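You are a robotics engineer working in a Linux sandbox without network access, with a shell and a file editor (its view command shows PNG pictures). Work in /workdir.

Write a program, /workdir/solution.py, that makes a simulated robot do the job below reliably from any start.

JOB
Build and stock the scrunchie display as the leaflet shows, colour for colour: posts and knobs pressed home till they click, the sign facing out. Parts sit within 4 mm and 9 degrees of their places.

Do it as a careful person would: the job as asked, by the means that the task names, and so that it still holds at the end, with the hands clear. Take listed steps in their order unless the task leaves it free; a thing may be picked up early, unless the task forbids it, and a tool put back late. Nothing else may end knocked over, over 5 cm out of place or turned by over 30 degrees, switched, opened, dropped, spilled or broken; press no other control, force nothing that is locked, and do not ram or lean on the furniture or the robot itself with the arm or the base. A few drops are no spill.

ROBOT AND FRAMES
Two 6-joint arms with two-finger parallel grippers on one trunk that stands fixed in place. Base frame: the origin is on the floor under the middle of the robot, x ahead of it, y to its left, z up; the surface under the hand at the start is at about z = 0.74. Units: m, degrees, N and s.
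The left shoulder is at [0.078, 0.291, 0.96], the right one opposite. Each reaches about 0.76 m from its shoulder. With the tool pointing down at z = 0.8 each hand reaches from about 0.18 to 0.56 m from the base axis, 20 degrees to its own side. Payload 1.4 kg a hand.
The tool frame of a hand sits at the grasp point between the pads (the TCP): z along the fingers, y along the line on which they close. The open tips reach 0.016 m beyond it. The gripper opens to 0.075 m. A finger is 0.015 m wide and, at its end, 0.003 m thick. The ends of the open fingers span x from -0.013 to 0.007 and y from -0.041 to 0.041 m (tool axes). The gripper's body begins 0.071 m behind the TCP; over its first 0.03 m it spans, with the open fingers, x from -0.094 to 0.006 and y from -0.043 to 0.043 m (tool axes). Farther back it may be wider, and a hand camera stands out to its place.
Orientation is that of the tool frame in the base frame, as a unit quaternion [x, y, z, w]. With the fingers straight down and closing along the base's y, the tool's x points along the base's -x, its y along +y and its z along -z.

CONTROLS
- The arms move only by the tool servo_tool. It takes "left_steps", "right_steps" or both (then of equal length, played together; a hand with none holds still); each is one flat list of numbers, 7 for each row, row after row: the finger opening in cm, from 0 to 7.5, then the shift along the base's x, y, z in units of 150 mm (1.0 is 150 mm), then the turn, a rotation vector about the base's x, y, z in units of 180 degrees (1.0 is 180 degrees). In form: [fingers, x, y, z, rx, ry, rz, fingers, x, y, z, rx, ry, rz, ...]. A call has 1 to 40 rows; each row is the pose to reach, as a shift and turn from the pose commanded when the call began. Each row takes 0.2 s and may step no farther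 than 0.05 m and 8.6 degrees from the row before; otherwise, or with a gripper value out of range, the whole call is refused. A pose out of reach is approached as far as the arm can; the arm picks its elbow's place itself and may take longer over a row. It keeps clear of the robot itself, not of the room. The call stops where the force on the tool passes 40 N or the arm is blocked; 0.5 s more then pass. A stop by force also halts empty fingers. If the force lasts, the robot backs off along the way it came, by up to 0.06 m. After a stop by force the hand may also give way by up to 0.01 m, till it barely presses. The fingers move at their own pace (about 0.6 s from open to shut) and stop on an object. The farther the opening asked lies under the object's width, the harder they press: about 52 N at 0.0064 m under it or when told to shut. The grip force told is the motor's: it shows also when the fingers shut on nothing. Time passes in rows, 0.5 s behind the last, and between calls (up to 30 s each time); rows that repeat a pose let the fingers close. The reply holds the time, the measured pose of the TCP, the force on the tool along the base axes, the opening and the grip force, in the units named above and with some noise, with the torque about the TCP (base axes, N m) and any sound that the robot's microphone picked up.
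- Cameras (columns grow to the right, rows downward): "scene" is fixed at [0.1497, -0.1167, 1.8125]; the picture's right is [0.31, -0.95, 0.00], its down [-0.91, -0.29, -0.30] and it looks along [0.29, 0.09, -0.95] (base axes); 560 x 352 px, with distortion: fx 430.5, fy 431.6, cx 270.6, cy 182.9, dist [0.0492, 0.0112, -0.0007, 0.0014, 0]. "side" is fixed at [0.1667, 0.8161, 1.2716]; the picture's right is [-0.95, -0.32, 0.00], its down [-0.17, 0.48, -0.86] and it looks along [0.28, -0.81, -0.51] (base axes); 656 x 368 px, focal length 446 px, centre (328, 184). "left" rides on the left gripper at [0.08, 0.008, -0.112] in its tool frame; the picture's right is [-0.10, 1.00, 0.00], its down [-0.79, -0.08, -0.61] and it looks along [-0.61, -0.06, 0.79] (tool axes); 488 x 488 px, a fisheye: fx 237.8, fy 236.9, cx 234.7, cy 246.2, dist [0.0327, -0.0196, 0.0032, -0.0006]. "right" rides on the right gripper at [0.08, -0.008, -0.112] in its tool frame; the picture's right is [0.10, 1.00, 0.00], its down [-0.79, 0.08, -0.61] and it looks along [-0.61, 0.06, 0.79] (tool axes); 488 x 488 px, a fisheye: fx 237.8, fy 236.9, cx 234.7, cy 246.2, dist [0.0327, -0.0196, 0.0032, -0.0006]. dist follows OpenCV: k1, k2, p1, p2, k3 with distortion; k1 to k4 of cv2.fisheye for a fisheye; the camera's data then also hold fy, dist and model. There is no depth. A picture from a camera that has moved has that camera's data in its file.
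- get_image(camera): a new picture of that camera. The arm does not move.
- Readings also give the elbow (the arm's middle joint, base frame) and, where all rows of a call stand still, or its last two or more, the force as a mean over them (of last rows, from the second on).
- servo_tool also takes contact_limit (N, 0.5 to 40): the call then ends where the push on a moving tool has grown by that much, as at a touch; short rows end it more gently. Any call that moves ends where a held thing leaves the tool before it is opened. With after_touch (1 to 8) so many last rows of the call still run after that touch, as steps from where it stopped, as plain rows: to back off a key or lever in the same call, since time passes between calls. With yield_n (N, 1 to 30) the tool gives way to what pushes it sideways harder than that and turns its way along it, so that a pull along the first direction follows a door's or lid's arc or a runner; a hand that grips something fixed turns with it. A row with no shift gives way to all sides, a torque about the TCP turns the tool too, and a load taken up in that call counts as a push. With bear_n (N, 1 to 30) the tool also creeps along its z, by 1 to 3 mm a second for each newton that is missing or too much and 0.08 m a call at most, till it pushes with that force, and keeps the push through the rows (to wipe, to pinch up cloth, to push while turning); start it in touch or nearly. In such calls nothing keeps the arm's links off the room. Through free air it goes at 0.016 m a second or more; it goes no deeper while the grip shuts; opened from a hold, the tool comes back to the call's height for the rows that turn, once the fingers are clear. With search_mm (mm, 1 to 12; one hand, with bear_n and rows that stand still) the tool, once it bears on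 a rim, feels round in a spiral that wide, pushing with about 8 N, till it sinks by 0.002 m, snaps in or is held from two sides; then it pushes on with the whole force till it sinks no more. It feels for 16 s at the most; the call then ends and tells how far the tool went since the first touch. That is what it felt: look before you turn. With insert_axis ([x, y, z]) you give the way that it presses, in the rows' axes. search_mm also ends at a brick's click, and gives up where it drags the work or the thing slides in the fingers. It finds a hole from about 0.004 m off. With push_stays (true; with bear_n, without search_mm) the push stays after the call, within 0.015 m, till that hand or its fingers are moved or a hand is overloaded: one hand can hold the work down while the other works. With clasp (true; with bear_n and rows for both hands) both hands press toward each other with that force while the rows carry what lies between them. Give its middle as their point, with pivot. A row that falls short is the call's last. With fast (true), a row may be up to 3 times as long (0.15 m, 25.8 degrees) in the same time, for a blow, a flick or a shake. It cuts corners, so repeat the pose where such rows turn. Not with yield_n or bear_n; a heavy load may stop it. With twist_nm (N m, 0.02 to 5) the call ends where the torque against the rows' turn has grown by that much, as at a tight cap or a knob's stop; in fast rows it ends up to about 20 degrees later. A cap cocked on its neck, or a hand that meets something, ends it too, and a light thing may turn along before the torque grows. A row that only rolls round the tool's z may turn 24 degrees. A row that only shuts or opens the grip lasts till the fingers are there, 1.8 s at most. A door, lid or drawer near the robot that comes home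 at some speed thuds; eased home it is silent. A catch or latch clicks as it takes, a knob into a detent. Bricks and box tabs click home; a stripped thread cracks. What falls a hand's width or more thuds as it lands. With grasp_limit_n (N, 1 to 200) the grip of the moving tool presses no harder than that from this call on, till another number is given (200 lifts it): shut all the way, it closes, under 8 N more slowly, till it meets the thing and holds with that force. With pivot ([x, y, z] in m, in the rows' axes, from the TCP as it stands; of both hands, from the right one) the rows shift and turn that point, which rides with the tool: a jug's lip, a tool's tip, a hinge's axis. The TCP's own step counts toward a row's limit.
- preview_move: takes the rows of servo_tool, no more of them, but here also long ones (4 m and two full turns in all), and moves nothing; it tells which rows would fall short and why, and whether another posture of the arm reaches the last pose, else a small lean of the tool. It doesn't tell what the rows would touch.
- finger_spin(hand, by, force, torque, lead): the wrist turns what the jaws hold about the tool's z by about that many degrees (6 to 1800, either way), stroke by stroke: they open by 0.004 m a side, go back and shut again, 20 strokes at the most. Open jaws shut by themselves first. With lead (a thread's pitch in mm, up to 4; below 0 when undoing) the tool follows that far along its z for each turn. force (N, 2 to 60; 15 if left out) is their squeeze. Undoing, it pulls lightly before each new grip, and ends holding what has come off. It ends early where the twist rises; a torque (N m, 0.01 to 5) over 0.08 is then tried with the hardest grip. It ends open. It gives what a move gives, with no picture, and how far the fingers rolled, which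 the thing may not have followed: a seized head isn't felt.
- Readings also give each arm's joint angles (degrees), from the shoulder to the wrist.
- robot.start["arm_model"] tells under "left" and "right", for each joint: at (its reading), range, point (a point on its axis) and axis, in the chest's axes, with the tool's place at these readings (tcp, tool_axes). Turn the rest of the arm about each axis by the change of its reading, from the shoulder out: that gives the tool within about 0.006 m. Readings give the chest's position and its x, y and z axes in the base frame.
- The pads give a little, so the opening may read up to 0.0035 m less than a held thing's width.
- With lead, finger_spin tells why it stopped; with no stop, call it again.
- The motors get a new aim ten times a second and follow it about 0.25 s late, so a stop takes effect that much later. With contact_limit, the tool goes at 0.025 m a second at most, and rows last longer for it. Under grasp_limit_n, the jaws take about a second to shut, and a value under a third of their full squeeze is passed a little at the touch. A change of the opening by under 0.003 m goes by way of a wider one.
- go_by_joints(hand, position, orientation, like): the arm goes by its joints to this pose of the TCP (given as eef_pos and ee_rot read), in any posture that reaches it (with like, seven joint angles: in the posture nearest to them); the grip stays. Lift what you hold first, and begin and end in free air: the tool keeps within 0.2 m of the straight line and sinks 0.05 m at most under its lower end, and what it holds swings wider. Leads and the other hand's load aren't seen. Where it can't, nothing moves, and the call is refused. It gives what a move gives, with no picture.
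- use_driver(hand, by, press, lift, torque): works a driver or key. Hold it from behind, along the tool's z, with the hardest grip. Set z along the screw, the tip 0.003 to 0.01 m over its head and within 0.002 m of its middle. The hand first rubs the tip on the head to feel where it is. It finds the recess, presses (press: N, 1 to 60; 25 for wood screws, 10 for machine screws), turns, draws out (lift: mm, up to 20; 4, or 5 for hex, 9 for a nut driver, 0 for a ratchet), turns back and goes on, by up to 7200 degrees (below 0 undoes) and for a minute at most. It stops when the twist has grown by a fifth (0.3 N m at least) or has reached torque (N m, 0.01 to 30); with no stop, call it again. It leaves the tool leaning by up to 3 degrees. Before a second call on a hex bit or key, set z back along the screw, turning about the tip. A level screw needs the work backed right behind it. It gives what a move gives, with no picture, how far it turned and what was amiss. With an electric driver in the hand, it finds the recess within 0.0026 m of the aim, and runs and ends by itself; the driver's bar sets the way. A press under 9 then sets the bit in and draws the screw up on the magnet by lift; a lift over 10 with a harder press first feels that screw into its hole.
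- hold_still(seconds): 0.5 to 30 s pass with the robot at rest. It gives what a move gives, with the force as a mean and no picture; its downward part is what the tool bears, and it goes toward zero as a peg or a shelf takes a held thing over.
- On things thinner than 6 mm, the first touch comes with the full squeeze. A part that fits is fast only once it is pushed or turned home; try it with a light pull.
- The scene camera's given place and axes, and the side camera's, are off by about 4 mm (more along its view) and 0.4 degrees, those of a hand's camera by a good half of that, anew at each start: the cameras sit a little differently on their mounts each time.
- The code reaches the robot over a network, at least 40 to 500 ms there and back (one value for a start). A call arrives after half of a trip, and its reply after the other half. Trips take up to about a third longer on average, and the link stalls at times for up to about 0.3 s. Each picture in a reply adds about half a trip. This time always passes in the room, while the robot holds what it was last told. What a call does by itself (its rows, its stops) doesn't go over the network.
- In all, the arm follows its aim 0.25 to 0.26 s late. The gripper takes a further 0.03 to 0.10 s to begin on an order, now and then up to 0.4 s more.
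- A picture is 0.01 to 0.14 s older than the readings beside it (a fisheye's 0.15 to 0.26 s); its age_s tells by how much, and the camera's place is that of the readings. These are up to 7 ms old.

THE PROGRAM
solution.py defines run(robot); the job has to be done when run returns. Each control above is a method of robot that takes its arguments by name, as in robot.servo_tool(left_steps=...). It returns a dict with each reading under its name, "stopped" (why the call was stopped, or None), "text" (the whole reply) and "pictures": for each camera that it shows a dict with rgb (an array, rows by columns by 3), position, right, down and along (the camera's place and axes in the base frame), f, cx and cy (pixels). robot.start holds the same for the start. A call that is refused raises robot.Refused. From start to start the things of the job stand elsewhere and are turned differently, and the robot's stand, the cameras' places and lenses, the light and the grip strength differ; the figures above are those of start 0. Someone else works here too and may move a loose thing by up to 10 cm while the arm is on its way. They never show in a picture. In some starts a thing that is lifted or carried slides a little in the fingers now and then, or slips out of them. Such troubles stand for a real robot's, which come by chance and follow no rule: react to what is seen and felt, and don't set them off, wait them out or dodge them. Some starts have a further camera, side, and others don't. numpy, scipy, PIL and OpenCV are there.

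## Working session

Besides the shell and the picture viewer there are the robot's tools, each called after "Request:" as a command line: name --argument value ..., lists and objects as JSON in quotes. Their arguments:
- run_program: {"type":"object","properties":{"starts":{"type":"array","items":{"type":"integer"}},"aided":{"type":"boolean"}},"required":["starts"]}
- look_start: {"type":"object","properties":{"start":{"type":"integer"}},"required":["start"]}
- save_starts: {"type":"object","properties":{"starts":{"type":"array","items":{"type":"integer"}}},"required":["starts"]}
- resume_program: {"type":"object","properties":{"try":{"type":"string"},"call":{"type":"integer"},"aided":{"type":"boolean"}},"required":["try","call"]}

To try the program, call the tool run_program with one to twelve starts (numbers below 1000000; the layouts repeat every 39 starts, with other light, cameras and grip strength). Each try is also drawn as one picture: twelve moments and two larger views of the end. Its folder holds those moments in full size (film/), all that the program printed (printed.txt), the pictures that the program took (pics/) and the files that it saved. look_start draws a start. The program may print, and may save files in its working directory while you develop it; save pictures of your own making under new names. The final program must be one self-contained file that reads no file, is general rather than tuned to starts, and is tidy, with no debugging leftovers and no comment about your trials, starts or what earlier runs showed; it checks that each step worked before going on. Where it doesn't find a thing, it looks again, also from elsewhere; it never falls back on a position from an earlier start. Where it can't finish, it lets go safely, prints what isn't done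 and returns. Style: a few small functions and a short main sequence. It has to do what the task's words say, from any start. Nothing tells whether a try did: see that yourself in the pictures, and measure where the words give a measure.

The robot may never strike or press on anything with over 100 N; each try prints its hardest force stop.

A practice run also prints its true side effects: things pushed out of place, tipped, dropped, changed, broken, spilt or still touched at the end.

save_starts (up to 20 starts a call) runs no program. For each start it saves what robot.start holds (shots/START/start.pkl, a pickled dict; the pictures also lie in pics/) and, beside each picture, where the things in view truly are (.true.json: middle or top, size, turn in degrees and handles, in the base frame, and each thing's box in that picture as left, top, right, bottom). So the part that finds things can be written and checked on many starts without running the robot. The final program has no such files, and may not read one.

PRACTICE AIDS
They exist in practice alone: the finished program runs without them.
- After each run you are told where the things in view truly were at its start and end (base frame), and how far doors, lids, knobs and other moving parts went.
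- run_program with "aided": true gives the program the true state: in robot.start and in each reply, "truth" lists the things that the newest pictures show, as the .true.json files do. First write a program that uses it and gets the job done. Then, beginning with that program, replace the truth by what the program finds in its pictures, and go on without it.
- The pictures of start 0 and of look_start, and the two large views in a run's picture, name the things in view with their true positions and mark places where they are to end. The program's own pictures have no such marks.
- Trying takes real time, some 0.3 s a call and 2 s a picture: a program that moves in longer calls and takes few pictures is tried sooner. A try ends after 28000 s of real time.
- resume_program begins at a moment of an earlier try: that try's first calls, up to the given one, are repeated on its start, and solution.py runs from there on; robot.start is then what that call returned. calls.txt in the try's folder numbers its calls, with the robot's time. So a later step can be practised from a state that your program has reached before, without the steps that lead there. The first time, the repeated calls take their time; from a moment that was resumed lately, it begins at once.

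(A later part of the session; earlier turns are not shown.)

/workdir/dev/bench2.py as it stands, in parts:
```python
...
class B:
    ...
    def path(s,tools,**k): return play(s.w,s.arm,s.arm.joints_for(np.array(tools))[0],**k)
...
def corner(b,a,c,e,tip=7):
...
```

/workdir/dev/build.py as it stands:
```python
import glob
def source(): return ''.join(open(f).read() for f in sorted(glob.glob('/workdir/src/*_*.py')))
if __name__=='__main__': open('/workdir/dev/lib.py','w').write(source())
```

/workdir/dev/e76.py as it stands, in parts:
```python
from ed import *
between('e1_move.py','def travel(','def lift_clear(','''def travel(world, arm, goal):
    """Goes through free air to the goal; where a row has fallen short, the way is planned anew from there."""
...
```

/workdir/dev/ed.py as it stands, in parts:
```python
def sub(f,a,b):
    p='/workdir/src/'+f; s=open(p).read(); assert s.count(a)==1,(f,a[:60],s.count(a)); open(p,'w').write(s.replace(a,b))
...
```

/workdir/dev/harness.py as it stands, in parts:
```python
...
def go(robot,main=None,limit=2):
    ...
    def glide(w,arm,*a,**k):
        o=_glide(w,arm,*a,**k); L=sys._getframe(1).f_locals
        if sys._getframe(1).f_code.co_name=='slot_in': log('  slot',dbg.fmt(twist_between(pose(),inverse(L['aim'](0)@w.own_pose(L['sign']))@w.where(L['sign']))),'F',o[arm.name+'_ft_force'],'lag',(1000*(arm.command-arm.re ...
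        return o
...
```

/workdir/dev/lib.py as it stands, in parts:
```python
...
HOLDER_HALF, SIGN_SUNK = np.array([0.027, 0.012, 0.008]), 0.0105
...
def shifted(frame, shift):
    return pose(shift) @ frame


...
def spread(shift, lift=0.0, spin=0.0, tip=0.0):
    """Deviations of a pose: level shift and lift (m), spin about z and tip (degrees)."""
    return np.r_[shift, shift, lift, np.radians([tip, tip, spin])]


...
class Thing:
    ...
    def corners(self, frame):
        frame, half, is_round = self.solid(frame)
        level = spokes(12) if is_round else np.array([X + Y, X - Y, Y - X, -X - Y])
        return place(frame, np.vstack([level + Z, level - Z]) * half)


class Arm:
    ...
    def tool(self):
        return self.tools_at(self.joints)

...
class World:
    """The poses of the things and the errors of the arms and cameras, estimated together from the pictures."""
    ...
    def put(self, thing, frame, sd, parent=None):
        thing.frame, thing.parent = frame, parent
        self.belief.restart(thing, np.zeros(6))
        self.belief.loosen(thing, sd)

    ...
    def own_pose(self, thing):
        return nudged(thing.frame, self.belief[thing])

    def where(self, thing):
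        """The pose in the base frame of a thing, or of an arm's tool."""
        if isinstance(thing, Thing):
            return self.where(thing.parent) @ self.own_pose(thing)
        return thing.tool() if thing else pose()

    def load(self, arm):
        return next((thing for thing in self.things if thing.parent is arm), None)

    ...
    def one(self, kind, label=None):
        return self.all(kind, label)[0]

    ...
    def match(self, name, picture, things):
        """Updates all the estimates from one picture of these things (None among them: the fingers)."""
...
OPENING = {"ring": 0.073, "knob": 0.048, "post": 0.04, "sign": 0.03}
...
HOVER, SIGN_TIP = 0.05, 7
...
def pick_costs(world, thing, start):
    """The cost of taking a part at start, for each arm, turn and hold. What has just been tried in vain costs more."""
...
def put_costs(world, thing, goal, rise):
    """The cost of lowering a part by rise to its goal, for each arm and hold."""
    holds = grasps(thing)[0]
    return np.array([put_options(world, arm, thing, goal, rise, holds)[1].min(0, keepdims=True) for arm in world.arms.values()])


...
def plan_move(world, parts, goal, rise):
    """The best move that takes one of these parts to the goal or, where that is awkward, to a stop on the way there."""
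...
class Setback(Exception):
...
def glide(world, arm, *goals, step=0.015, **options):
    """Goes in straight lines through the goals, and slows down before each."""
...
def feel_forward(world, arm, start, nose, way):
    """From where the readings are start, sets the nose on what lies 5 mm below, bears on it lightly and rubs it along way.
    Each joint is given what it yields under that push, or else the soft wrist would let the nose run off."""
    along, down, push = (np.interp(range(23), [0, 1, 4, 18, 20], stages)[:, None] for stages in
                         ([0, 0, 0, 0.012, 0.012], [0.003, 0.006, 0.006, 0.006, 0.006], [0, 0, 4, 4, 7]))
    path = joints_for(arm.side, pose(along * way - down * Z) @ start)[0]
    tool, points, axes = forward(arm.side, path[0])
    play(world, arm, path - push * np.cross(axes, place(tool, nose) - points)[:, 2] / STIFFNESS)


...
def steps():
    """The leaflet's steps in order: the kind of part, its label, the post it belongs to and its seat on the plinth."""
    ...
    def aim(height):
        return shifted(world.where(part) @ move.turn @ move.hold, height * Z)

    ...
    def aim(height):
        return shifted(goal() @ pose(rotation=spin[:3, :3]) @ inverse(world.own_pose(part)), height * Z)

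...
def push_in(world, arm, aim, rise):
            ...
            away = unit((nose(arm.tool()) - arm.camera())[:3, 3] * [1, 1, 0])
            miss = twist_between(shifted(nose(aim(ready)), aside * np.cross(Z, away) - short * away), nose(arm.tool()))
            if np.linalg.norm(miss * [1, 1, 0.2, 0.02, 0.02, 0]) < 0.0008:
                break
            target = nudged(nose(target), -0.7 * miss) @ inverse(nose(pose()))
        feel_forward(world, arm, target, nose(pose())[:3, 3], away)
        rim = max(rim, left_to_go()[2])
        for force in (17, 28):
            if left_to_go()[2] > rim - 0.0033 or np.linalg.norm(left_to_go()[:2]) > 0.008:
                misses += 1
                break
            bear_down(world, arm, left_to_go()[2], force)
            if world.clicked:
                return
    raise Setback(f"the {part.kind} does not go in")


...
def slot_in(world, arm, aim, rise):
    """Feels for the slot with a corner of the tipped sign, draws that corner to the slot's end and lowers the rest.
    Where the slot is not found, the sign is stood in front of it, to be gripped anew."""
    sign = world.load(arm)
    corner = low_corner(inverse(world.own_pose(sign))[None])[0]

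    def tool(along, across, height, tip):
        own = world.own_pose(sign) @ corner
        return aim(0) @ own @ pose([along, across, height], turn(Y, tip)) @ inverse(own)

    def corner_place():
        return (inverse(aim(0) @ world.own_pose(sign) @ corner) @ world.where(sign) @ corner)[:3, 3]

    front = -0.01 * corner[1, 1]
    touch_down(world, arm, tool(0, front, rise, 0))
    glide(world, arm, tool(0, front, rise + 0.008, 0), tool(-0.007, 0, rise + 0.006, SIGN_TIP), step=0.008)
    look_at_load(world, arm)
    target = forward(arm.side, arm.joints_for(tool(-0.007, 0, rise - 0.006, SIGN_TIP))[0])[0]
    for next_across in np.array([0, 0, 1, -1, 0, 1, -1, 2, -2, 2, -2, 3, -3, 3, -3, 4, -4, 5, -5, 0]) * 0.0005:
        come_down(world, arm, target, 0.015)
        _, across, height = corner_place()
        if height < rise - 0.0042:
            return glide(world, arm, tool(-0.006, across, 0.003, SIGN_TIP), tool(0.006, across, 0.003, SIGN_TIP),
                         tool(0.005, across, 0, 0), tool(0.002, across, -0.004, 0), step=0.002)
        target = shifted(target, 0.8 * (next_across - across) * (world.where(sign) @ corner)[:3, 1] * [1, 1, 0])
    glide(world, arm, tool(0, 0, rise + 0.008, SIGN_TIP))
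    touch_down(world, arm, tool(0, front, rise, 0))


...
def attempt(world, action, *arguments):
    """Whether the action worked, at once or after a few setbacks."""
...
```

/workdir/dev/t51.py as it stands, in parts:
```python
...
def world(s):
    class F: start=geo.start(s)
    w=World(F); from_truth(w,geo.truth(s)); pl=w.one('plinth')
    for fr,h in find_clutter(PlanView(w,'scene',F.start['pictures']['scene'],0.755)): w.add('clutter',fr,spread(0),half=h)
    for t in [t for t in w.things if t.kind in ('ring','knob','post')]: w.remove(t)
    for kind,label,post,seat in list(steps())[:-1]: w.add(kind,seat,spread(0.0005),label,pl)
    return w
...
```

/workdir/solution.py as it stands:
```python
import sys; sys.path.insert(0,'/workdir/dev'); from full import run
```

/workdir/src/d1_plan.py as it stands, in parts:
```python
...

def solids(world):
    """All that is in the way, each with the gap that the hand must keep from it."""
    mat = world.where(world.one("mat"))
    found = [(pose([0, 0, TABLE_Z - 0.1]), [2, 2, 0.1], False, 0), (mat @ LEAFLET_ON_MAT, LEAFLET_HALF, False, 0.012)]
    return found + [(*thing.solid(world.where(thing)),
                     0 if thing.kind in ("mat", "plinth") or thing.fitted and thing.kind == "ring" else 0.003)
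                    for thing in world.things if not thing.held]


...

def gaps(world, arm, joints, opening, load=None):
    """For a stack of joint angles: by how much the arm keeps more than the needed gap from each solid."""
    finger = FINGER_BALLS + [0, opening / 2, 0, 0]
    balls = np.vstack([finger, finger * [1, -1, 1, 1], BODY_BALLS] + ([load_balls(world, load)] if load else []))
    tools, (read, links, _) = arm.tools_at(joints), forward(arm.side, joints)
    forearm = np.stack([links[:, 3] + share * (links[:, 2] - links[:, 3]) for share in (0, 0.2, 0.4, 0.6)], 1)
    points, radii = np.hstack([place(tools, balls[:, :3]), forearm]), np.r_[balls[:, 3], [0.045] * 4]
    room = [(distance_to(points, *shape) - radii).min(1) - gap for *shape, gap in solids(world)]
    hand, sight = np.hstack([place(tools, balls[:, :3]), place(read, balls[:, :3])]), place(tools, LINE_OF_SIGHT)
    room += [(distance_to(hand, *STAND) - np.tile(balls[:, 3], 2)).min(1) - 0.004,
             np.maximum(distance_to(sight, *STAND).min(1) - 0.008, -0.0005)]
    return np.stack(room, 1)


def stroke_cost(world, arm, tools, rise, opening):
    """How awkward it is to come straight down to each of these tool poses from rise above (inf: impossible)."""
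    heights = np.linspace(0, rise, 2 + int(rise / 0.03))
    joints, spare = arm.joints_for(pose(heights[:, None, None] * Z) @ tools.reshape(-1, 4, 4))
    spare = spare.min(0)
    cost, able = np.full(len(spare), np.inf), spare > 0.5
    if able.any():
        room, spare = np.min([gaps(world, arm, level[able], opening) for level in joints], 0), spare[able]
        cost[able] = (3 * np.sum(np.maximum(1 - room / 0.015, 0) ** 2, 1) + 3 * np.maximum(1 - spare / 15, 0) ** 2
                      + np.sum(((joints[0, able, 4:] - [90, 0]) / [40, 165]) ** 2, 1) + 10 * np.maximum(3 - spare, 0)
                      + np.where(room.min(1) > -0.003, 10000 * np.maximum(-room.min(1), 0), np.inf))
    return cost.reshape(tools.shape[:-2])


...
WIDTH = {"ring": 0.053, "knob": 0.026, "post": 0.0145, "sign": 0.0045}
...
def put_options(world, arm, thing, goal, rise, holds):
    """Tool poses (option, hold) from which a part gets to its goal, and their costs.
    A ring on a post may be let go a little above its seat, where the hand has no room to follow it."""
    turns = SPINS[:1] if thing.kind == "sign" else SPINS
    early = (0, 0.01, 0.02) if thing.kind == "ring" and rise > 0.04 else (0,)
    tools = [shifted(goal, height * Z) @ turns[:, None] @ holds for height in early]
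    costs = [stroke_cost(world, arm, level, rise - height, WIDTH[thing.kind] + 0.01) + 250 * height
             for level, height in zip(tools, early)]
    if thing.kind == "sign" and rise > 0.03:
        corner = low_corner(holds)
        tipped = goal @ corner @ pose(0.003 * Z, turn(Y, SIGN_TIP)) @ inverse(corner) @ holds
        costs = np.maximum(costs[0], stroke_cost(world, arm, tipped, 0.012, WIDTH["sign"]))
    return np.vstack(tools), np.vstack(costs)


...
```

```bash
cd /workdir; awk '$1>=646' runs/046_start127/trace.txt | grep -v " text " | cut -c1-200; echo; awk '$1>=512 && $1<=590' runs/046_start185/trace.txt | grep -v " text " | cut -c1-200; ls runs/046_start127/ov | tail -12
```

```text
646     right [ 0.  -0.2  0.2][ 0.1  0.2 -0.1] mat 0.75/0.4  pli 0.66/0.7  rac 0.83/0.4 
646     right  kno 0.80/1.0 [-0.   0.5  0.1][ 0. -0.  0.] 
646 plan_move sign None at [ 0.613 -0.197  0.778] cost 8.1 right tilt 20 direct
647   MISS travel [ -4.   2. -12.] j [12. 50. 67. 41. 91. -3.] dj [ 0.2  1.   0.6 -0.4  0.   0.3] F [0.6, -0.3, 0.7]
650     right [ 0.5 -1.  -0.2][ 0.1  0.  -0.1] mat 0.67/0.3  pli 0.61/0.1  rac 0.85/0.8 
650     right  sig 0.79/0.8 [ 0.4 -0.5  0.1][ 0.  0. -0.] 
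651   MISS travel [-2.  1. -9.] j [  8.  60.  46.  59.  74. -87.] dj [ 0.4 -0.1  2.2 -1.9  1.   0.7] F [-3.1, -0.7, -0.9]
653     right [-0.7  0.7  0.5][-0.1  0.   0.1] mat 0.38/0.1  pli 0.57/0.3  rac 0.86/1.0 
653     right  sig 0.81/1.0 [-0.3  0.6  0.1][-0.   0.  -0.1] 
653 sightings []
654   MISS take [ -3.   1. -15.] j [  8.  61.  51.  53.  74. -87.] dj [ 0.5  0.5  2.3 -2.3  1.3  0.5] F [1.1, 0.8, 0.9]
656     right [-0.3  0.3  0.6][ 0.1 -0.  -0. ] mat 0.44/0.1  pli 0.65/0.3  rac 0.86/0.7 
656     right  sig 0.79/1.0 [-0.1  0.   0. ][ 0.  -0.1 -0.1] 
657   MISS take [ -3.  -0. -12.] j [  8.  62.  54.  49.  74. -87.] dj [ 0.4  0.5  1.7 -1.7  1.2  0.3] F [-3.2, 0.4, 0.6]
658   MISS arrive [-2.  0. -6.] j [  8.  61.  53.  51.  73. -87.] dj [ 0.5 -0.1  1.6 -1.5  1.4  0.4] F [1.1, 0.2, 0.0]
659   MISS arrive [ -3.   1. -11.] j [  8.  62.  53.  50.  73. -87.] dj [ 0.6  0.2  1.9 -1.8  1.4  0.5] F [-1.8, -0.4, 0.4]
660   MISS arrive [ -3.   0. -10.] j [  7.  61.  53.  50.  72. -87.] dj [ 0.5  0.1  2.2 -2.   1.3  0.6] F [0.2, 0.6, -1.0]
661   servo right {'grasp_limit_n': 10} stopped  heard None w 0.0046 F [-3.6, -0.4, 0.9] []
662   MISS take [ -3.   0. -11.] j [  8.  60.  50.  57.  73. -87.] dj [ 0.2 -0.   2.5 -2.1  0.6  0.3] F [0.2, 0.3, -0.9]
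663   servo right {'grasp_limit_n': 45} stopped  heard None w 0.0042 F [0.4, 0.1, -1.0] []
665     right [-0.  -0.  -0.1][-0.1  0.  -0. ] mat 0.29/0.2  pli 0.53/0.3  rac 0.00/0.0 
665     right  sig 0.80/0.3 [-0.5  0.   0. ][-0.1  0.6  0.1] 
665     right  sig 0.81/0.3 [-0.5  0.1 -0.1][-0.1  0.7  0.2] 
666   MISS travel [ -3.  -0. -11.] j [ 28.  33.  94.  43.  73. -65.] dj [ 0.4  1.1  0.8 -1.1  0.7  0.4] F [1.0, 0.3, 0.9]
668     right [ 0.4 -0.3  0.1][-0.1 -0.1  0. ] mat 0.50/0.3  pli 0.68/0.4  rac 0.85/0.8 
668     right  sig 0.86/0.3 [-0.   0.4  0.3][-0.1 -0.1 -0. ] 
668     right  sig 0.87/0.3 [0.  0.1 1.5][-0.  -0.1  0. ] 
671   slot [-1.3 -6.  14.3][-1.3  5.3 -0.8] F [0.3, 0.9, 4.8] lag [5.1 1.3 3.8]
673     right [ 0.2 -0.   0.3][-0.1  0.1  0.1] mat 0.44/0.3  pli 0.80/0.4  rac 0.86/0.4 
673     right  sig 0.84/0.3 [-0.  -0.4 -0.4][ 0.1 -0.   0. ] 
673     right  sig 0.83/0.3 [-0.1 -0.  -1.6][ 0.   0.  -0.1] 
674 come_down [-7.9 -2.4  8.6]
675 come_down [-7.   0.1 -0.1]
676   slot [-3.2 -0.   4.9][-0.   1.1 -0. ] F [-2.4, -3.8, 8.0] lag [ 2.5 -3.2 -9.6]
679   MISS travel [ -3.  -0. -12.] j [ 34.  19. 109.  30.  91.  -2.] dj [ 0.2  1.3  0.8 -1.  -0.   0.2] F [1.3, 0.2, -0.4]
682     right [ 0.1  0.  -0.2][-0.  -0.  -0.1] mat 0.87/0.3  pli 0.64/0.5  rac 0.69/0.1 
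682     right  sig 0.85/0.8 [-0.2 -1.5  0.4][ 5.1 -0.  -0. ] 
682 PRINT Setback: the sign is not down in its place
686   MISS travel [ -3.   2. -10.] j [-55.  -8. 112.  64.  90. -15.] dj [-0.4  0.5  1.9 -1.1 -0.2 -0.4] F [1.4, -0.4, 0.5]
688 sightings []
688 plan_move sign None at [ 0.429 -0.072  0.797] cost inf left tilt -30 direct
688 PRINT Setback: the sign is out of reach
690 sightings []
690 plan_move sign None at [ 0.429 -0.072  0.797] cost inf left tilt -30 direct
690 PRINT Setback: the sign is out of reach
692 sightings []
692 plan_move sign None at [ 0.429 -0.072  0.797] cost inf left tilt -30 direct
692 PRINT Setback: the sign is out of reach

512     right [ 2.1 -0.8 -0.6][-0.  0. -0.] mat 0.79/0.3  pli 0.55/0.5  rac 0.87/0.6 
512     right  kno 0.86/0.7 [ 1.1 -0.2  0.1][ 0. -0.  0.] 
512 plan_move sign None at [ 0.671 -0.05   0.778] cost 29.4 right tilt 50 relay
513   MISS travel [ -2.   4. -17.] j [24. 47. 80. 13. 91. -0.] dj [ 0.6  1.7  0.8 -2.1  0.2 -0.4] F [0.0, -0.2, 0.5]
514   MISS travel [-2.  1. -6.] j [24. 46. 79. 15. 91.  1.] dj [ 0.3  0.7 -0.2  0.3  0.3  0.4] F [0.9, 0.3, -1.0]
517     right [-1.3  0.9  0.7][-0.1 -0.1  0.2] mat 0.57/0.3  pli 0.68/0.3  rac 0.84/0.9 
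517     right  sig 0.78/1.0 [ 0.9 -0.9  0.5][-0.1  0.1 -0.1] 
520     right [0.6 0.4 1.4][-0.2 -0.  -0. ] mat 0.34/0.4  pli 0.59/0.3  rac 0.83/0.8 
520     right  sig 0.80/1.0 [-1.1 -0.1  0.2][0.1 0.2 0.1] 
520 sightings []
521   MISS take [ 0. -1. -8.] j [ 13.  72.  42.  29.  48. -74.] dj [ 0.   0.4  1.1 -1.7  0.4  0.3] F [4.7, 1.4, -0.7]
523     right [ 0.5 -0.   0.6][-0.2  0.   0.1] mat 0.35/0.4  pli 0.80/0.1  rac 0.86/0.7 
523     right  sig 0.80/1.0 [ 0.1 -0.1 -0. ][0.  0.  0.2] 
524   MISS take [-0. -0. -6.] j [ 13.  74.  42.  27.  47. -74.] dj [ 0.1  0.5  0.3 -0.7  0.3  0. ] F [-1.1, -0.2, 1.0]
526   servo right {'grasp_limit_n': 10} stopped  heard None w 0.0091 F [6.5, 0.3, 0.0] []
526 PRINT Setback: the fingers have missed the sign
530   MISS travel [-2.  1. -7.] j [-20.  32.  76.  49.  69. -41.] dj [ 0.2  0.2  1.1 -0.7  0.4  0.4] F [-0.3, 0.9, -0.4]
533 sightings []
533 plan_move sign None at [ 0.67  -0.051  0.779] cost 32.2 right tilt 60 relay
538     right [-1.   0.4  0.6][-0.1  0.   0.2] mat 0.53/0.3  pli 0.72/0.3  rac 0.85/1.0 
538     right  sig 0.78/1.0 [0.1 0.6 0.3][-0.1 -0.   0. ] 
541     right [1.5 0.1 0.5][-0.2  0.  -0.1] mat 0.38/0.4  pli 0.59/0.4  rac 0.85/0.5 
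541     right  sig 0.84/1.0 [1.1 0.  0. ][-0.  -0.  -0.1] 
541 sightings []
542   MISS take [-1. -0. -9.] j [ 13.  76.  38.  25.  38. -71.] dj [ 0.   0.5  0.7 -1.   0.3  0. ] F [-2.7, -0.1, 1.1]
544     right [ 1.3 -0.   0.2][-0.2  0.1  0. ] mat 0.27/0.5  pli 0.71/0.2  rac 0.78/0.5 
544     right  sig 0.86/0.9 [ 0.1 -0.  -0. ][-0.1 -0.  -0. ] 
545   MISS take [-1. -1. -7.] j [ 13.  78.  39.  22.  37. -71.] dj [-0.   0.6  0.1 -0.2  0.   0.1] F [0.2, -0.7, 0.8]
547   MISS arrive [-2.  0. -8.] j [ 13.  77.  40.  22.  38. -71.] dj [ 0.1  0.3  0.8 -0.9  0.3  0.5] F [6.3, 1.0, -1.2]
549   servo right {'grasp_limit_n': 10} stopped  heard None w 0.0091 F [0.5, -0.9, 1.3] []
549 PRINT Setback: the fingers have missed the sign
554   MISS travel [-1.  5. -4.] j [-52.  -7. 112.  66.  91.  -8.] dj [ 0.8 -0.8  1.6 -0.6  0.6  0.9] F [1.5, -1.0, 0.6]
556 sightings []
556 plan_move sign None at [ 0.672 -0.05   0.779] cost 32.3 right tilt 40 relay
561     right [-0.7  0.2  0.3][-0.  -0.   0.1] mat 0.55/0.3  pli 0.70/0.3  rac 0.83/1.0 
561     right  sig 0.78/1.0 [-0.1  2.2 -0.1][ 0. -0. -0.] 
562   MISS travel [-0.  0. -9.] j [ 16.  74.  27.  44.  59. -73.] dj [ 0.1  0.9 -0.1 -0.4  0.2  0.2] F [2.0, 0.6, -0.3]
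564     right [0.1 0.3 0.9][ 0.  -0.1  0. ] mat 0.38/0.3  pli 0.71/0.2  rac 0.83/0.6 
564     right  sig 0.77/0.9 [-1.5  0.2  0. ][ 0.  -0.1 -0.1] 
564 sightings []
567     right [0.3 0.1 0.6][-0.1 -0.1 -0. ] mat 0.36/0.3  pli 0.72/0.1  rac 0.85/0.7 
567     right  sig 0.77/1.0 [-0.1  0.  -0. ][-0. -0.  0.] 
568   MISS take [-0. -1. -6.] j [ 16.  73.  41.  31.  59. -73.] dj [-0.1  0.2  1.1 -1.4  0.1  0.1] F [-11.1, -2.1, 1.5]
570   MISS arrive [-2. -1. -6.] j [ 16.  73.  41.  32.  59. -73.] dj [-0.  -0.1  1.5 -1.2  0.   0. ] F [0.6, 0.5, 0.3]
572   servo right {'grasp_limit_n': 10} stopped  heard None w 0.0053 F [-0.9, -2.0, 3.9] []
574   servo right {'grasp_limit_n': 45} stopped  heard None w 0.0041 F [-0.9, -0.1, 0.1] []
576     right [-0.7  0.3  0.8][ 0.1 -0.2  0. ] mat 0.39/0.3  pli 0.66/0.3  rac 0.78/0.1 
576     right  sig 0.65/0.5 [-0.8  0.3  0.1][ 0.4  0.8 -1.5] 
576     right  sig 0.72/0.5 [-0.8  0.3 -4.9][-0.6  1.   1.1] 
577   MISS travel [-2. -1. -9.] j [ 48.  25. 121.  -6. 100.  16.] dj [ 0.2  1.   1.1 -1.9  0.3  0.1] F [0.9, 0.7, 0.2]
579     right [-2.4 -0.1 -0.2][-0.1 -0.1 -0.1] mat 0.57/0.5  pli 0.76/0.3  rac 0.71/0.4 
579     right  sig 0.67/0.5 [ 0.4 -0.7  0.1][ 0.6  0.4 -0.4] 
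579     right  sig 0.84/0.4 [ 0.9 -1.   7.6][ 0.6  0.7 -0.8] 
587     right [-0.7 -0.3 -0.4][-0.2 -0.   0.2] mat 0.76/0.4  pli 0.35/0.4  rac 0.80/0.8 
587     right  sig 0.86/1.0 [-0.  -0.5 -0.5][-0.5  0.9 -0.3] 
587 plan_move sign None at [0.405 0.03  0.774] cost 5.7 left tilt 20 direct
589   MISS travel [-2.  1. -7.] j [ 39.  14. 126.  10.  91.   2.] dj [ 0.2  1.3 -0.3  0.3  0.6  0.4] F [0.6, -1.0, -0.4]
619_right.jpg
624_right.jpg
630_right.jpg
636_right.jpg
646_right.jpg
650_right.jpg
653_right.jpg
656_right.jpg
665_right.jpg
668_right.jpg
673_right.jpg
682_right.jpg
```

```bash
cd /workdir; cat dev/pics.py; cat dev/replay.py; cat dev/probe3.py; cat dev/signonly.py
```

```text
# python pics.py RUN:calls [x y size]  raw pictures of a run
import sys; sys.path.insert(0,'/workdir/dev')
from geo import *
ims=[]; box=[int(a) for a in sys.argv[1:] if ':' not in a]
for a in sys.argv[1:]:
    if ':' not in a: continue
    r,cs=a.split(':')
    for c in cs.split(','):
        f=glob.glob(f'/workdir/runs/{r}*/pics/{int(c):03d}_*.png')[0]; im=cv2.imread(f)[:,:,::-1]
        if box: x,y,n=box; im=im[y:y+n,x:x+n]
        im=cv2.resize(im,(400,400),interpolation=cv2.INTER_CUBIC)
        cv2.putText(im,c,(5,20),0,0.7,(255,255,0),2); ims.append(im)
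save('a',grid(ims,min(4,len(ims))))
"""python replay.py RUN : runs the program against the pictures of a finished try (moves are taken as ideal)"""
import sys,os; sys.path.insert(0,'/workdir/dev')
import harness, lib, geo, glob, shutil
from harness import *
run=sys.argv[1]; num=run.split('start')[1]; D=f'/workdir/runs/{run}'; os.chdir(D)
for f in ('trace.txt',):
    if os.path.exists(f): os.remove(f)
files=[f for f in sorted(glob.glob(D+'/pics/*.png')) if int(os.path.basename(f)[:3])>0]
class Fake:
    class Refused(Exception): pass
    start=geo.start(num)
    def __init__(s):
        s.tool={h:pose(s.start[h+'_eef_pos'],Rotation.from_quat(s.start[h+'_ee_rot']).as_matrix()) for h in HANDS}
        s.mount={h:inverse(s.tool[h])@camera_pose(s.start['pictures'][h]) for h in HANDS}; s.w={h:0.075 for h in HANDS}; s.k=0
    def reply(s,**k):
        o=dict(text='',stopped=None,**k)
        for h in HANDS: o.update({h+'_eef_pos':s.tool[h][:3,3],h+'_ee_rot':Rotation.from_matrix(s.tool[h][:3,:3]).as_quat(),h+'_width':s.w[h],h+'_ft_force':0})
        return o
    def upcoming(s):
        if s.k>=len(files): raise harness.Stop()
        f=files[s.k]; name=f.split('_')[-1][:-4]; p=geo.loadpic(f)
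        return name,p,(camera_pose(p)@inverse(s.mount[name]) if name in HANDS else None),int(os.path.basename(f)[:3])
    def hold_still(s,**k):
        name,p,t,n=s.upcoming()
        if t is not None:
            d=twist_between(s.tool[name],t)
            if np.linalg.norm(d[:3])>0.008 or np.linalg.norm(d[3:])>0.06: log('DIVERGE',n,dbg.fmt(d))
            s.tool[name]=t
        return s.reply()
    def get_image(s,camera):
        name,p,t,n=s.upcoming(); s.k+=1; S['n']=n-1
        if name!=camera: print('camera differs at',n); raise harness.Stop()
        return dict(pictures={name:p})
    def servo_tool(s,**k):
        F=sys._getframe(1); names=[]
        while F: names.append((F.f_code.co_name,F.f_locals)); F=F.f_back
        L=dict(reversed(names)); arm=L['servo']['arm']; h=arm.name; o={}
        if 'play' in L:
            for j in L['play']['path']: s.tool[h]=forward(arm.side,np.array(j))[0]; arm.read(s.reply())
        if arm.grip>0: s.w[h]=arm.grip
        elif 'take' in L: s.w[h]=WIDTH[L['take']['part'].kind]
        if 'bear_down' in L:
            name,p,t,n=s.upcoming(); P=L['push_in']; s.tool[h]=shifted(P['target'],-(0.005+P['rise'])*Z)
            if t is None or t[2,3]>P['target'][2,3]+0.012: o['heard']='snap'
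            else: s.tool[h]=shifted(P['target'],-0.005*Z)
        return s.reply(**o)
harness.go(Fake(),None,int(sys.argv[2]) if len(sys.argv)>2 else 9)
import sys; sys.path.insert(0,'/workdir/dev')
import harness, lib
from harness import *
from probe2 import setup
K=np.array([80,80,80,10,10,10.])
def feel(w,arm,start,nose,away,creep,zig,n=20,f=4,end=7):
    share=np.linspace(0,1,n+1)[:,None]; sw=np.cross(Z,away)
    shifts=np.vstack([-0.003*Z,-0.006*Z,-0.006*Z,-0.006*Z,share*creep*away-0.006*Z,*[creep*away-0.006*Z]*4])
    pushes=np.vstack([0*Z,0*Z,-f/3*Z,-2*f/3*Z,zig*np.sin(share*n/4*np.pi)*sw-f*Z,-(f+end)/2*Z,-end*Z,-end*Z,-end*Z])
    path=joints_for(arm.side,pose(shifts)@start)[0]; tool,pts,ax=forward(arm.side,path[0])
    lib.play(w,arm,path+np.degrees(pushes@np.cross(ax,nose(tool)[:3,3]-pts).T/K))
def trials(w,arm,part,aim,rise,plan):
    nose=lambda tool: tool@w.own_pose(part)@pose(-NOSE[part.kind]*Z); ready=rise+0.005
    target=forward(arm.side,arm.joints_for(aim(ready))[0])[0]; last=np.zeros(3)
    for k,(name,side,far,short,creep,zig,n) in enumerate(plan):
        away=unit((nose(arm.tool())-arm.camera())[:3,3]*[1,1,0]); sw=np.cross(Z,away)
        want=((far-short)*away+side*sw)/1000; target=shifted(target,want-last); last=want
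        if k: lib.play(w,arm,[arm.joints])
        for tries in range(3):
            lib.come_down(w,arm,target,0.01)
            if tries==0 and (k%6==0 or part.kind=='knob' and k%2==0): look_at_load(w,arm)
            miss=twist_between(shifted(nose(aim(ready)),want),nose(arm.tool()))
            if np.linalg.norm(miss*[1,1,0.2,0.02,0.02,0])<0.0008: break
            target=nudged(nose(target),-0.7*miss)@inverse(nose(pose()))
        def state():
            d=1000*(nose(arm.tool())-nose(aim(rise)))[:3,3]; return f"side {d@sw:.1f} far {d@away:.1f} z {d[2]:.1f}"
        a=state(); feel(w,arm,target,nose,away,creep/1000,zig,n); log('PROBE',name,side,far,'|',a,'->',state(),f'sup {part.support:.2f}',w.clicked)
def main(robot):
    w,arm,part,aim,rise=setup(robot,'041_start146',108)
    plan=[('A',s,f,0,0,0,1) for s,f in ((0,0),(1.5,0),(-1.5,0),(0,1.5),(0,-1.5))]
    plan+=[('C',s,f,3,8,1.6,24) for s,f in ((0,0),(3,0),(-3,0),(0,3),(0,-3),(2,2),(-2,-2),(4.5,0),(-4.5,0))]
    plan+=[('B',s,f,3,8,0,10) for s,f in ((0,0),(2,0),(-2,0),(0,3),(0,-3))]
    trials(w,arm,part,aim,rise,plan)
def run(robot): harness.go(robot,main,1)
import sys; sys.path.insert(0,'/workdir/dev')
import harness, lib
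from harness import *
def main(robot):
    w=World(robot); lib.attempt(w,lib.prepare); S_=list(lib.steps())
    lib.attempt(w,lib.fit,*S_[-1])
def run(robot): harness.go(robot,main,2)
```

```bash
cd /workdir; export OMP_NUM_THREADS=1; python - <<'E'
import cv2, numpy as np
ims=[cv2.imread(f'runs/046_start127/ov/{n}_right.jpg') for n in (665,668,673,682)]
print([i.shape for i in ims])
ims=[cv2.resize(i,(700,700)) for i in ims]
cv2.imwrite('tmp/a.png',np.vstack([np.hstack(ims[:2]),np.hstack(ims[2:])]))
E
ls runs/046_start127/film; grep -n " text " runs/046_start185/trace.txt | awk '$2>=512 || $1>=512' | tail -5 | cut -c1-300; sed -n '/^52[4-6]/p' runs/046_start185/calls.txt | cut -c1-200
```

```text
[(976, 976, 3), (976, 976, 3), (976, 976, 3), (976, 976, 3)]
00_0s.png
01_47s.png
02_92s.png
03_158s.png
04_259s.png
05_396s.png
06_545s.png
07_715s.png
08_885s.png
09_1094s.png
10_1348s.png
11_1434s.png
524 914.0 s servo_tool
525 915.3 s servo_tool
526 917.7 s servo_tool
```

View /workdir/tmp/a.png

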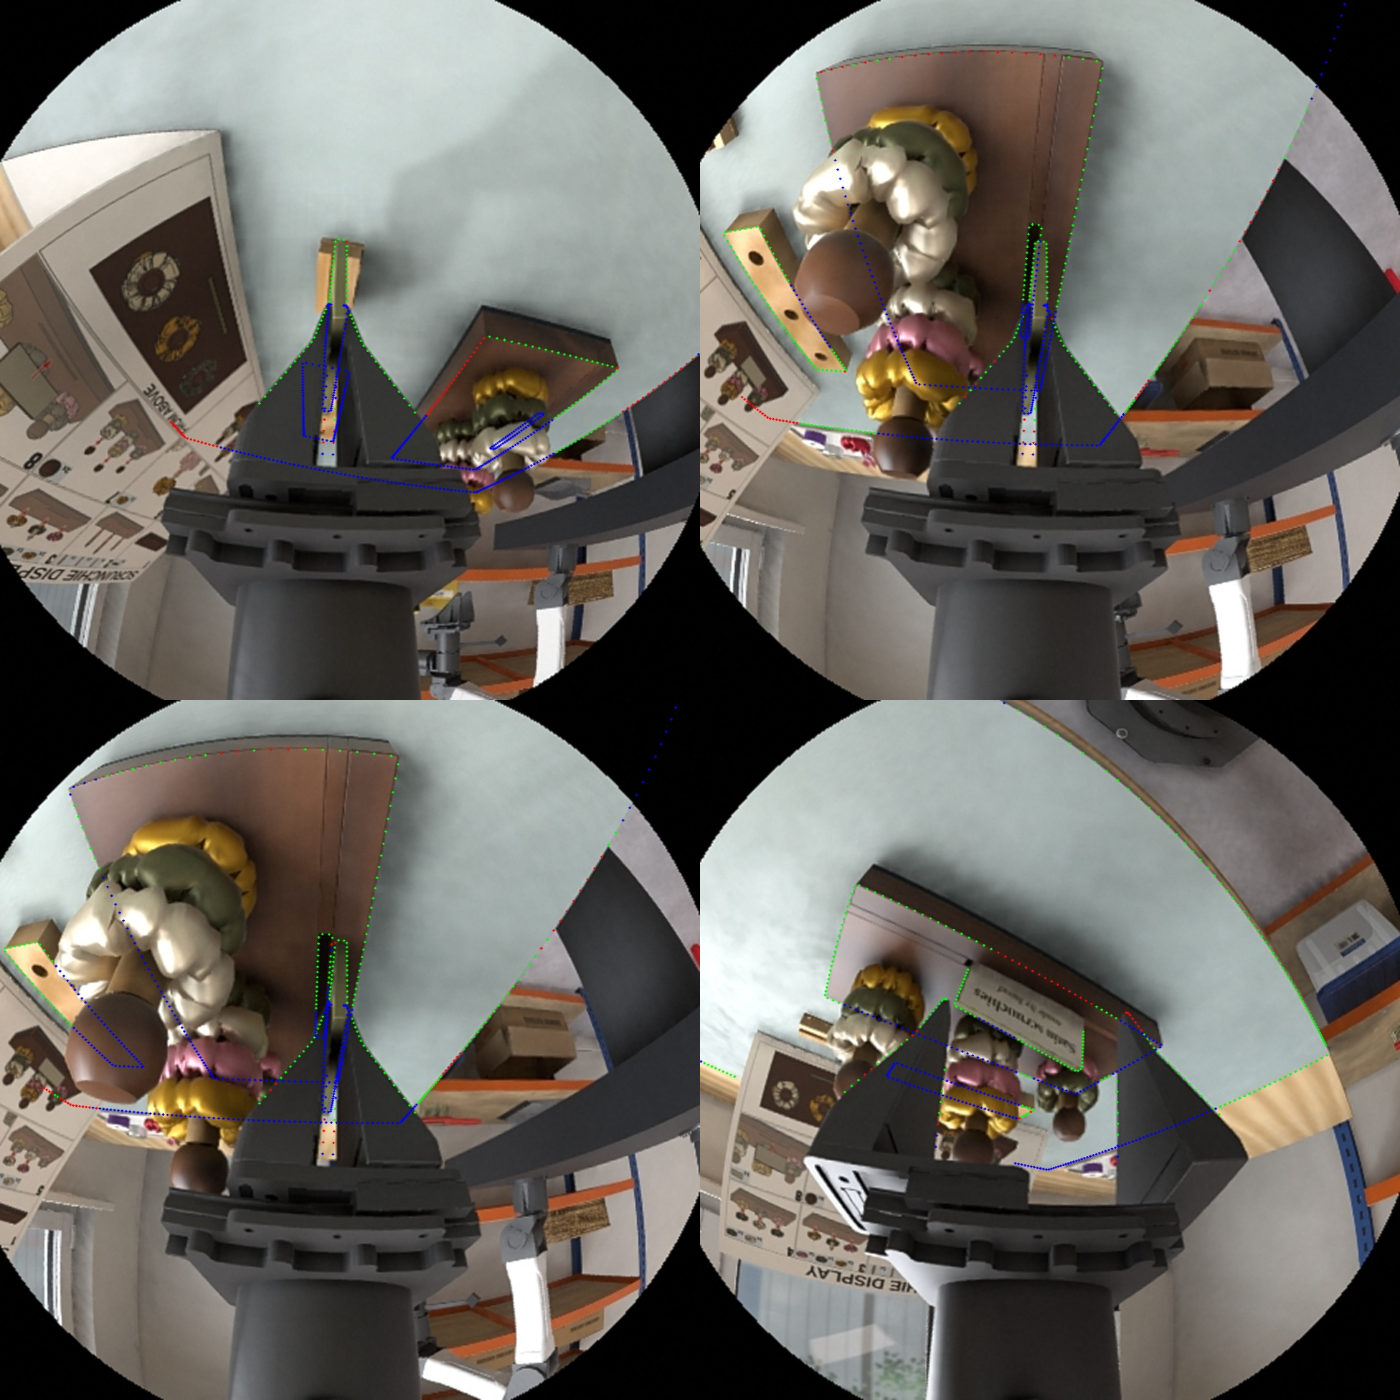

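```bash
cd /workdir; for r in runs/039* runs/040* runs/041_start86 runs/046*; do echo $r; grep -E "  slot " $r/trace.txt | tail -1 | cut -c1-120; done; cat dev/ed.py; grep -n "def fmt" -A3 dev/dbg.py; grep -n "OPENING" src/*.py | cut -c1-170
```

```text
runs/039_start119
558   slot [-0.2 -0.  -0.4][ 0.  -1.6  0.4] F [0.6, -0.8, 3.7] lag [ 2.   0.6 -4.8]
runs/039_start153
629   slot [-1.4  0.4 -0.6][ 0.4 -0.6 -0. ] F [1.1, 2.5, 2.0] lag [ 0.4  0.4 -1.9]
runs/040_start116
562   slot [-0.3 -0.1 -0.4][-0.2 -0.4  0.3] F [-2.4, -1.7, 2.4] lag [ 1.   0.6 -4.9]
runs/040_start87
538   slot [-0.1  0.6  0.3][-0.1 -0.9 -0.1] F [0.9, -2.8, 4.4] lag [-2.  -0.  -8.7]
runs/041_start86
534   slot [ 2.  -0.1  0.2][-0.2 -1.4 -0.4] F [-0.3, 1.6, 5.3] lag [-3.   4.3 -7.3]
runs/046_start127
676   slot [-3.2 -0.   4.9][-0.   1.1 -0. ] F [-2.4, -3.8, 8.0] lag [ 2.5 -3.2 -9.6]
runs/046_start185
616   slot [ 0.1 -0.6 -1.2][-0.3 -0.3 -0. ] F [-2.0, 1.4, 2.8] lag [ 1.   1.1 -3.9]
def sub(f,a,b):
    p='/workdir/src/'+f; s=open(p).read(); assert s.count(a)==1,(f,a[:60],s.count(a)); open(p,'w').write(s.replace(a,b))
def between(f,a,b,new):
    p='/workdir/src/'+f; s=open(p).read(); i=s.index(a); j=s.index(b,i+1) if b else len(s); open(p,'w').write(s[:i]+new+s[j:])
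24:def fmt(tw): return str(np.round(tw[:3]*1000,1))+str(np.round(np.degrees(tw[3:]),1))
src/d1_plan.py:85:OPENING = {"ring": 0.073, "knob": 0.048, "post": 0.04, "sign": 0.03}
src/d1_plan.py:133:    return np.array([stroke_cost(world, arm, picks, HOVER, OPENING[thing.kind]) + 0.7 * parked(arm)
src/f_job.py:79:    planned, arm.grip = world.where(part), OPENING[part.kind]
src/f_job.py:87:            gaps(world, arm, arm.joints_for(aim(0)[None])[0], OPENING[part.kind]).min() < -0.004:
```

```bash
cd /workdir; export OMP_NUM_THREADS=1 OPENBLAS_NUM_THREADS=1; cp -r src bak/src_046; cat > dev/e77.py <<'E'
from ed import *
sub('f_job.py','''    front = -0.01 * corner[1, 1]
''','''    def lower(across):
        for pull in (0.011, 0.018, 0.024):
            glide(world, arm, tool(-0.006, across, 0.003, SIGN_TIP), tool(pull, across, 0.003, SIGN_TIP),
                  tool(pull - 0.002, across, 0, 0), tool(0.002, across, -0.004, 0), step=pull / 5)
            if (world.where(sign) - aim(0) @ world.own_pose(sign))[2, 3] < 0.0023:
                return

    front = -0.01 * corner[1, 1]
''')
sub('f_job.py','''            return glide(world, arm, tool(-0.006, across, 0.003, SIGN_TIP), tool(0.006, across, 0.003, SIGN_TIP),
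                         tool(0.005, across, 0, 0), tool(0.002, across, -0.004, 0), step=0.002)
''','''            return lower(across)
''')
sub('f_job.py','rim - 0.0033','rim - 0.0043')
sub('e1_move.py','[0, 0, 0, 0.012, 0.012]','[0, 0, 0, 0.02, 0.02]')
sub('d1_plan.py','"sign": 0.03}','"sign": 0.02}')
E
cd dev; python e77.py; python build.py; sed -i "s/if sys._getframe(1).f_code.co_name=='slot_in'/if sys._getframe(1).f_code.co_name in ('slot_in','lower')/" harness.py; cat > t90.py <<'E'
import sys; sys.path.insert(0,'/workdir/dev')
import pickle, lib, numpy as np
from lib import *
w,name,pic,_=pickle.load(open('/workdir/runs/046_start127/snap/682_right.pkl','rb'))
s=w.one('sign'); w.match(name,pic,[None,w.one('mat'),w.one('plinth'),w.one('rack')]); w.match(name,pic,[s])
own=w.own_pose(s); seat=list(steps())[-1][3]
raised=np.max((s.corners(own)-s.corners(seat))[:,2]); print(raised, own[:3,3]-seat[:3,3])
w.put(s,shifted(own,(SIGN_SUNK-raised)*Z),spread(0.001,0,0.5),w.one('plinth')); w.put(s,w.where(s),spread(0.001,0,0.5))
goal=w.where(w.one('plinth'))@seat
for o in (0.03,0.02,0.016):
    lib.OPENING['sign']=o
    print(o,pick_costs(w,s,w.where(s)).min(),put_costs(w,s,goal,0.0305).min(),plan_move(w,[s],goal,0.0305).cost)
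E
python t90.py
```

```text
0.010286816671326658 [-0.00163211 -0.00026094  0.00526209]
0.03 2.878708074291813 inf inf
0.02 2.9058423627426215 inf inf
0.016 3.3345201170392524 inf inf
```

```bash
cd /workdir/dev; export OMP_NUM_THREADS=1 OPENBLAS_NUM_THREADS=1; cat > e78.py <<'E'
from ed import *
f='d1_plan.py'
sub(f,'''def solids(world):
    """All that is in the way, each with the gap that the hand must keep from it."""''','''def solids(world, moved=None):
    """All that is in the way once the thing moved has left its place, each with the gap that the hand must keep from it."""''')
sub(f,'for thing in world.things if not thing.held]','for thing in world.things if not thing.held and thing is not moved]')
sub(f,'def gaps(world, arm, joints, opening, load=None):','def gaps(world, arm, joints, opening, load=None, moved=None):')
sub(f,'for *shape, gap in solids(world)]','for *shape, gap in solids(world, moved)]')
sub(f,'def stroke_cost(world, arm, tools, rise, opening):','def stroke_cost(world, arm, tools, rise, opening, moved=None):')
sub(f,'gaps(world, arm, level[able], opening) for','gaps(world, arm, level[able], opening, moved=moved) for')
sub(f,'WIDTH[thing.kind] + 0.01) + 250','WIDTH[thing.kind] + 0.01, thing) + 250')
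sub(f,'tipped, 0.012, WIDTH["sign"]))','tipped, 0.012, WIDTH["sign"], thing))')
E
python e78.py; python build.py; python t90.py
cat > bare.py <<'E'
import sys; sys.path.insert(0,'/workdir/dev')
import harness, lib
from harness import *
def main(robot):
    w=World(robot); lib.attempt(w,lib.prepare)
    for s in lib.steps():
        if s[0]!='ring': lib.attempt(w,lib.fit,*s)
def run(robot): harness.go(robot,main,3)
E
echo "import sys; sys.path.insert(0,'/workdir/dev'); from bare import run" > ../solution.py
```

```text
0.010286816671326658 [-0.00163211 -0.00026094  0.00526209]
0.03 2.878708074291813 0.8050510506655161 5.277798466125039
0.02 2.9058423627426215 0.8050510506655161 4.774641267813503
0.016 3.3345201170392524 0.8050510506655161 5.095921881779462
```

```bash
cd /workdir/dev; python -c "
from ed import *
sub('d1_plan.py','\"sign\": 0.02}','\"sign\": 0.03}')"; python build.py; grep -n "^OPENING" lib.py
```

```text
706:OPENING = {"ring": 0.073, "knob": 0.048, "post": 0.04, "sign": 0.03}
```

Request:
run_program --starts '[127,146]' --aided true

```text
start 127: the program ran to its end; ended at 659 s after 325 calls; force stops 0; side effects: none; picture: runs/047_start127/film.png
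truly, at the start (base frame, m): display plinth middle [0.465, -0.071, 0.766], turned -89.0 degrees; pink sample scrunchie middle [0.651, 0.246, 0.762], turned 108.0 degrees; green sample scrunchie middle [0.61, -0.294, 0.762], turned 71.0 degrees; green sample scrunchie middle [0.343, 0.144, 0.762], turned -153.0 degrees; cream sample scrunchie middle [0.372, -0.446, 0.757], turned -172.0 degrees; pink sample scrunchie middle [0.484, 0.216, 0.762], turned -17.0 degrees; gold sample scrunchie middle [0.462, -0.441, 0.758], turned -5.0 degrees; gold sample scrunchie middle [0.553, 0.303, 0.757], turned -173.0 degrees; green sample scrunchie middle [0.558, -0.417, 0.762], turned -156.0 degrees; cream sample scrunchie middle [0.594, 0.146, 0.762], turned 74.0 degrees; name sign middle [0.611, -0.194, 0.778], turned -89.0 degrees; short post middle [0.609, -0.029, 0.79], turned -89.0 degrees; post knob middle [0.479, -0.315, 0.764], turned -60.0 degrees; tall post middle [0.61, -0.089, 0.81], turned -89.0 degrees; post knob middle [0.367, -0.228, 0.764], turned 50.0 degrees; medium post middle [0.608, 0.031, 0.8], turned -89.0 degrees
truly, at the end (base frame, m): display plinth middle [0.465, -0.071, 0.766], turned -89.0 degrees; pink sample scrunchie middle [0.651, 0.246, 0.762], turned 108.0 degrees; green sample scrunchie middle [0.61, -0.294, 0.762], turned 71.0 degrees; green sample scrunchie middle [0.343, 0.144, 0.762], turned -153.0 degrees; cream sample scrunchie middle [0.372, -0.446, 0.757], turned -172.0 degrees; pink sample scrunchie middle [0.484, 0.216, 0.762], turned -17.0 degrees; gold sample scrunchie middle [0.462, -0.441, 0.758], turned -5.0 degrees; gold sample scrunchie middle [0.553, 0.303, 0.757], turned -173.0 degrees; green sample scrunchie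 middle [0.558, -0.417, 0.762], turned -156.0 degrees; cream sample scrunchie middle [0.594, 0.146, 0.762], turned 74.0 degrees; name sign middle [0.428, -0.072, 0.792], turned -89.0 degrees; short post middle [0.48, 0.009, 0.798], turned -49.0 degrees; post knob middle [0.481, -0.071, 0.877], turned -9.0 degrees; tall post middle [0.481, -0.071, 0.818], turned -79.0 degrees; post knob middle [0.482, -0.151, 0.857], turned 62.0 degrees; medium post middle [0.482, -0.151, 0.808], turned -129.0 degrees
calls 325 real 1142

start 146: the program ran to its end; ended at 741 s after 320 calls; force stops 1, the hardest at 40 N; side effects: none; picture: runs/047_start146/film.png
truly, at the start (base frame, m): display plinth middle [0.497, 0.184, 0.766], turned 179.0 degrees; pink sample scrunchie middle [0.4, 0.399, 0.762], turned 86.0 degrees; green sample scrunchie middle [0.377, -0.093, 0.762], turned -180.0 degrees; green sample scrunchie middle [0.389, 0.027, 0.762], turned -151.0 degrees; cream sample scrunchie middle [0.596, 0.03, 0.762], turned 9.0 degrees; pink sample scrunchie middle [0.712, 0.379, 0.762], turned 29.0 degrees; gold sample scrunchie middle [0.482, -0.07, 0.762], turned 42.0 degrees; gold sample scrunchie middle [0.507, 0.397, 0.762], turned 143.0 degrees; green sample scrunchie middle [0.677, -0.229, 0.762], turned -34.0 degrees; cream sample scrunchie middle [0.517, 0.488, 0.75], turned 39.0 degrees; name sign middle [0.667, -0.045, 0.778], turned -90.0 degrees; short post middle [0.667, 0.12, 0.79], turned -90.0 degrees; post knob middle [0.575, -0.227, 0.764], turned -33.0 degrees; tall post middle [0.667, 0.06, 0.81], turned -90.0 degrees; post knob middle [0.504, -0.174, 0.764], turned -157.0 degrees; medium post middle [0.667, 0.18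, 0.8], turned -90.0 degrees
truly, at the end (base frame, m): display plinth middle [0.497, 0.184, 0.766], turned 179.0 degrees; pink sample scrunchie middle [0.4, 0.399, 0.762], turned 86.0 degrees; green sample scrunchie middle [0.377, -0.093, 0.762], turned -180.0 degrees; green sample scrunchie middle [0.389, 0.027, 0.762], turned -151.0 degrees; cream sample scrunchie middle [0.596, 0.03, 0.762], turned 9.0 degrees; pink sample scrunchie middle [0.712, 0.379, 0.762], turned 29.0 degrees; gold sample scrunchie middle [0.482, -0.07, 0.762], turned 42.0 degrees; gold sample scrunchie middle [0.507, 0.397, 0.762], turned 143.0 degrees; green sample scrunchie middle [0.677, -0.229, 0.762], turned -34.0 degrees; cream sample scrunchie middle [0.517, 0.488, 0.75], turned 39.0 degrees; name sign middle [0.499, 0.221, 0.792], turned 179.0 degrees; short post middle [0.577, 0.167, 0.798], turned -90.0 degrees; post knob middle [0.497, 0.168, 0.877], turned -14.0 degrees; tall post middle [0.497, 0.168, 0.818], turned -91.0 degrees; post knob middle [0.577, 0.167, 0.837], turned -120.0 degrees; medium post middle [0.417, 0.169, 0.808], turned -92.0 degrees
221 Setback: the fingers have missed the knob
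calls 320 real 1122
```

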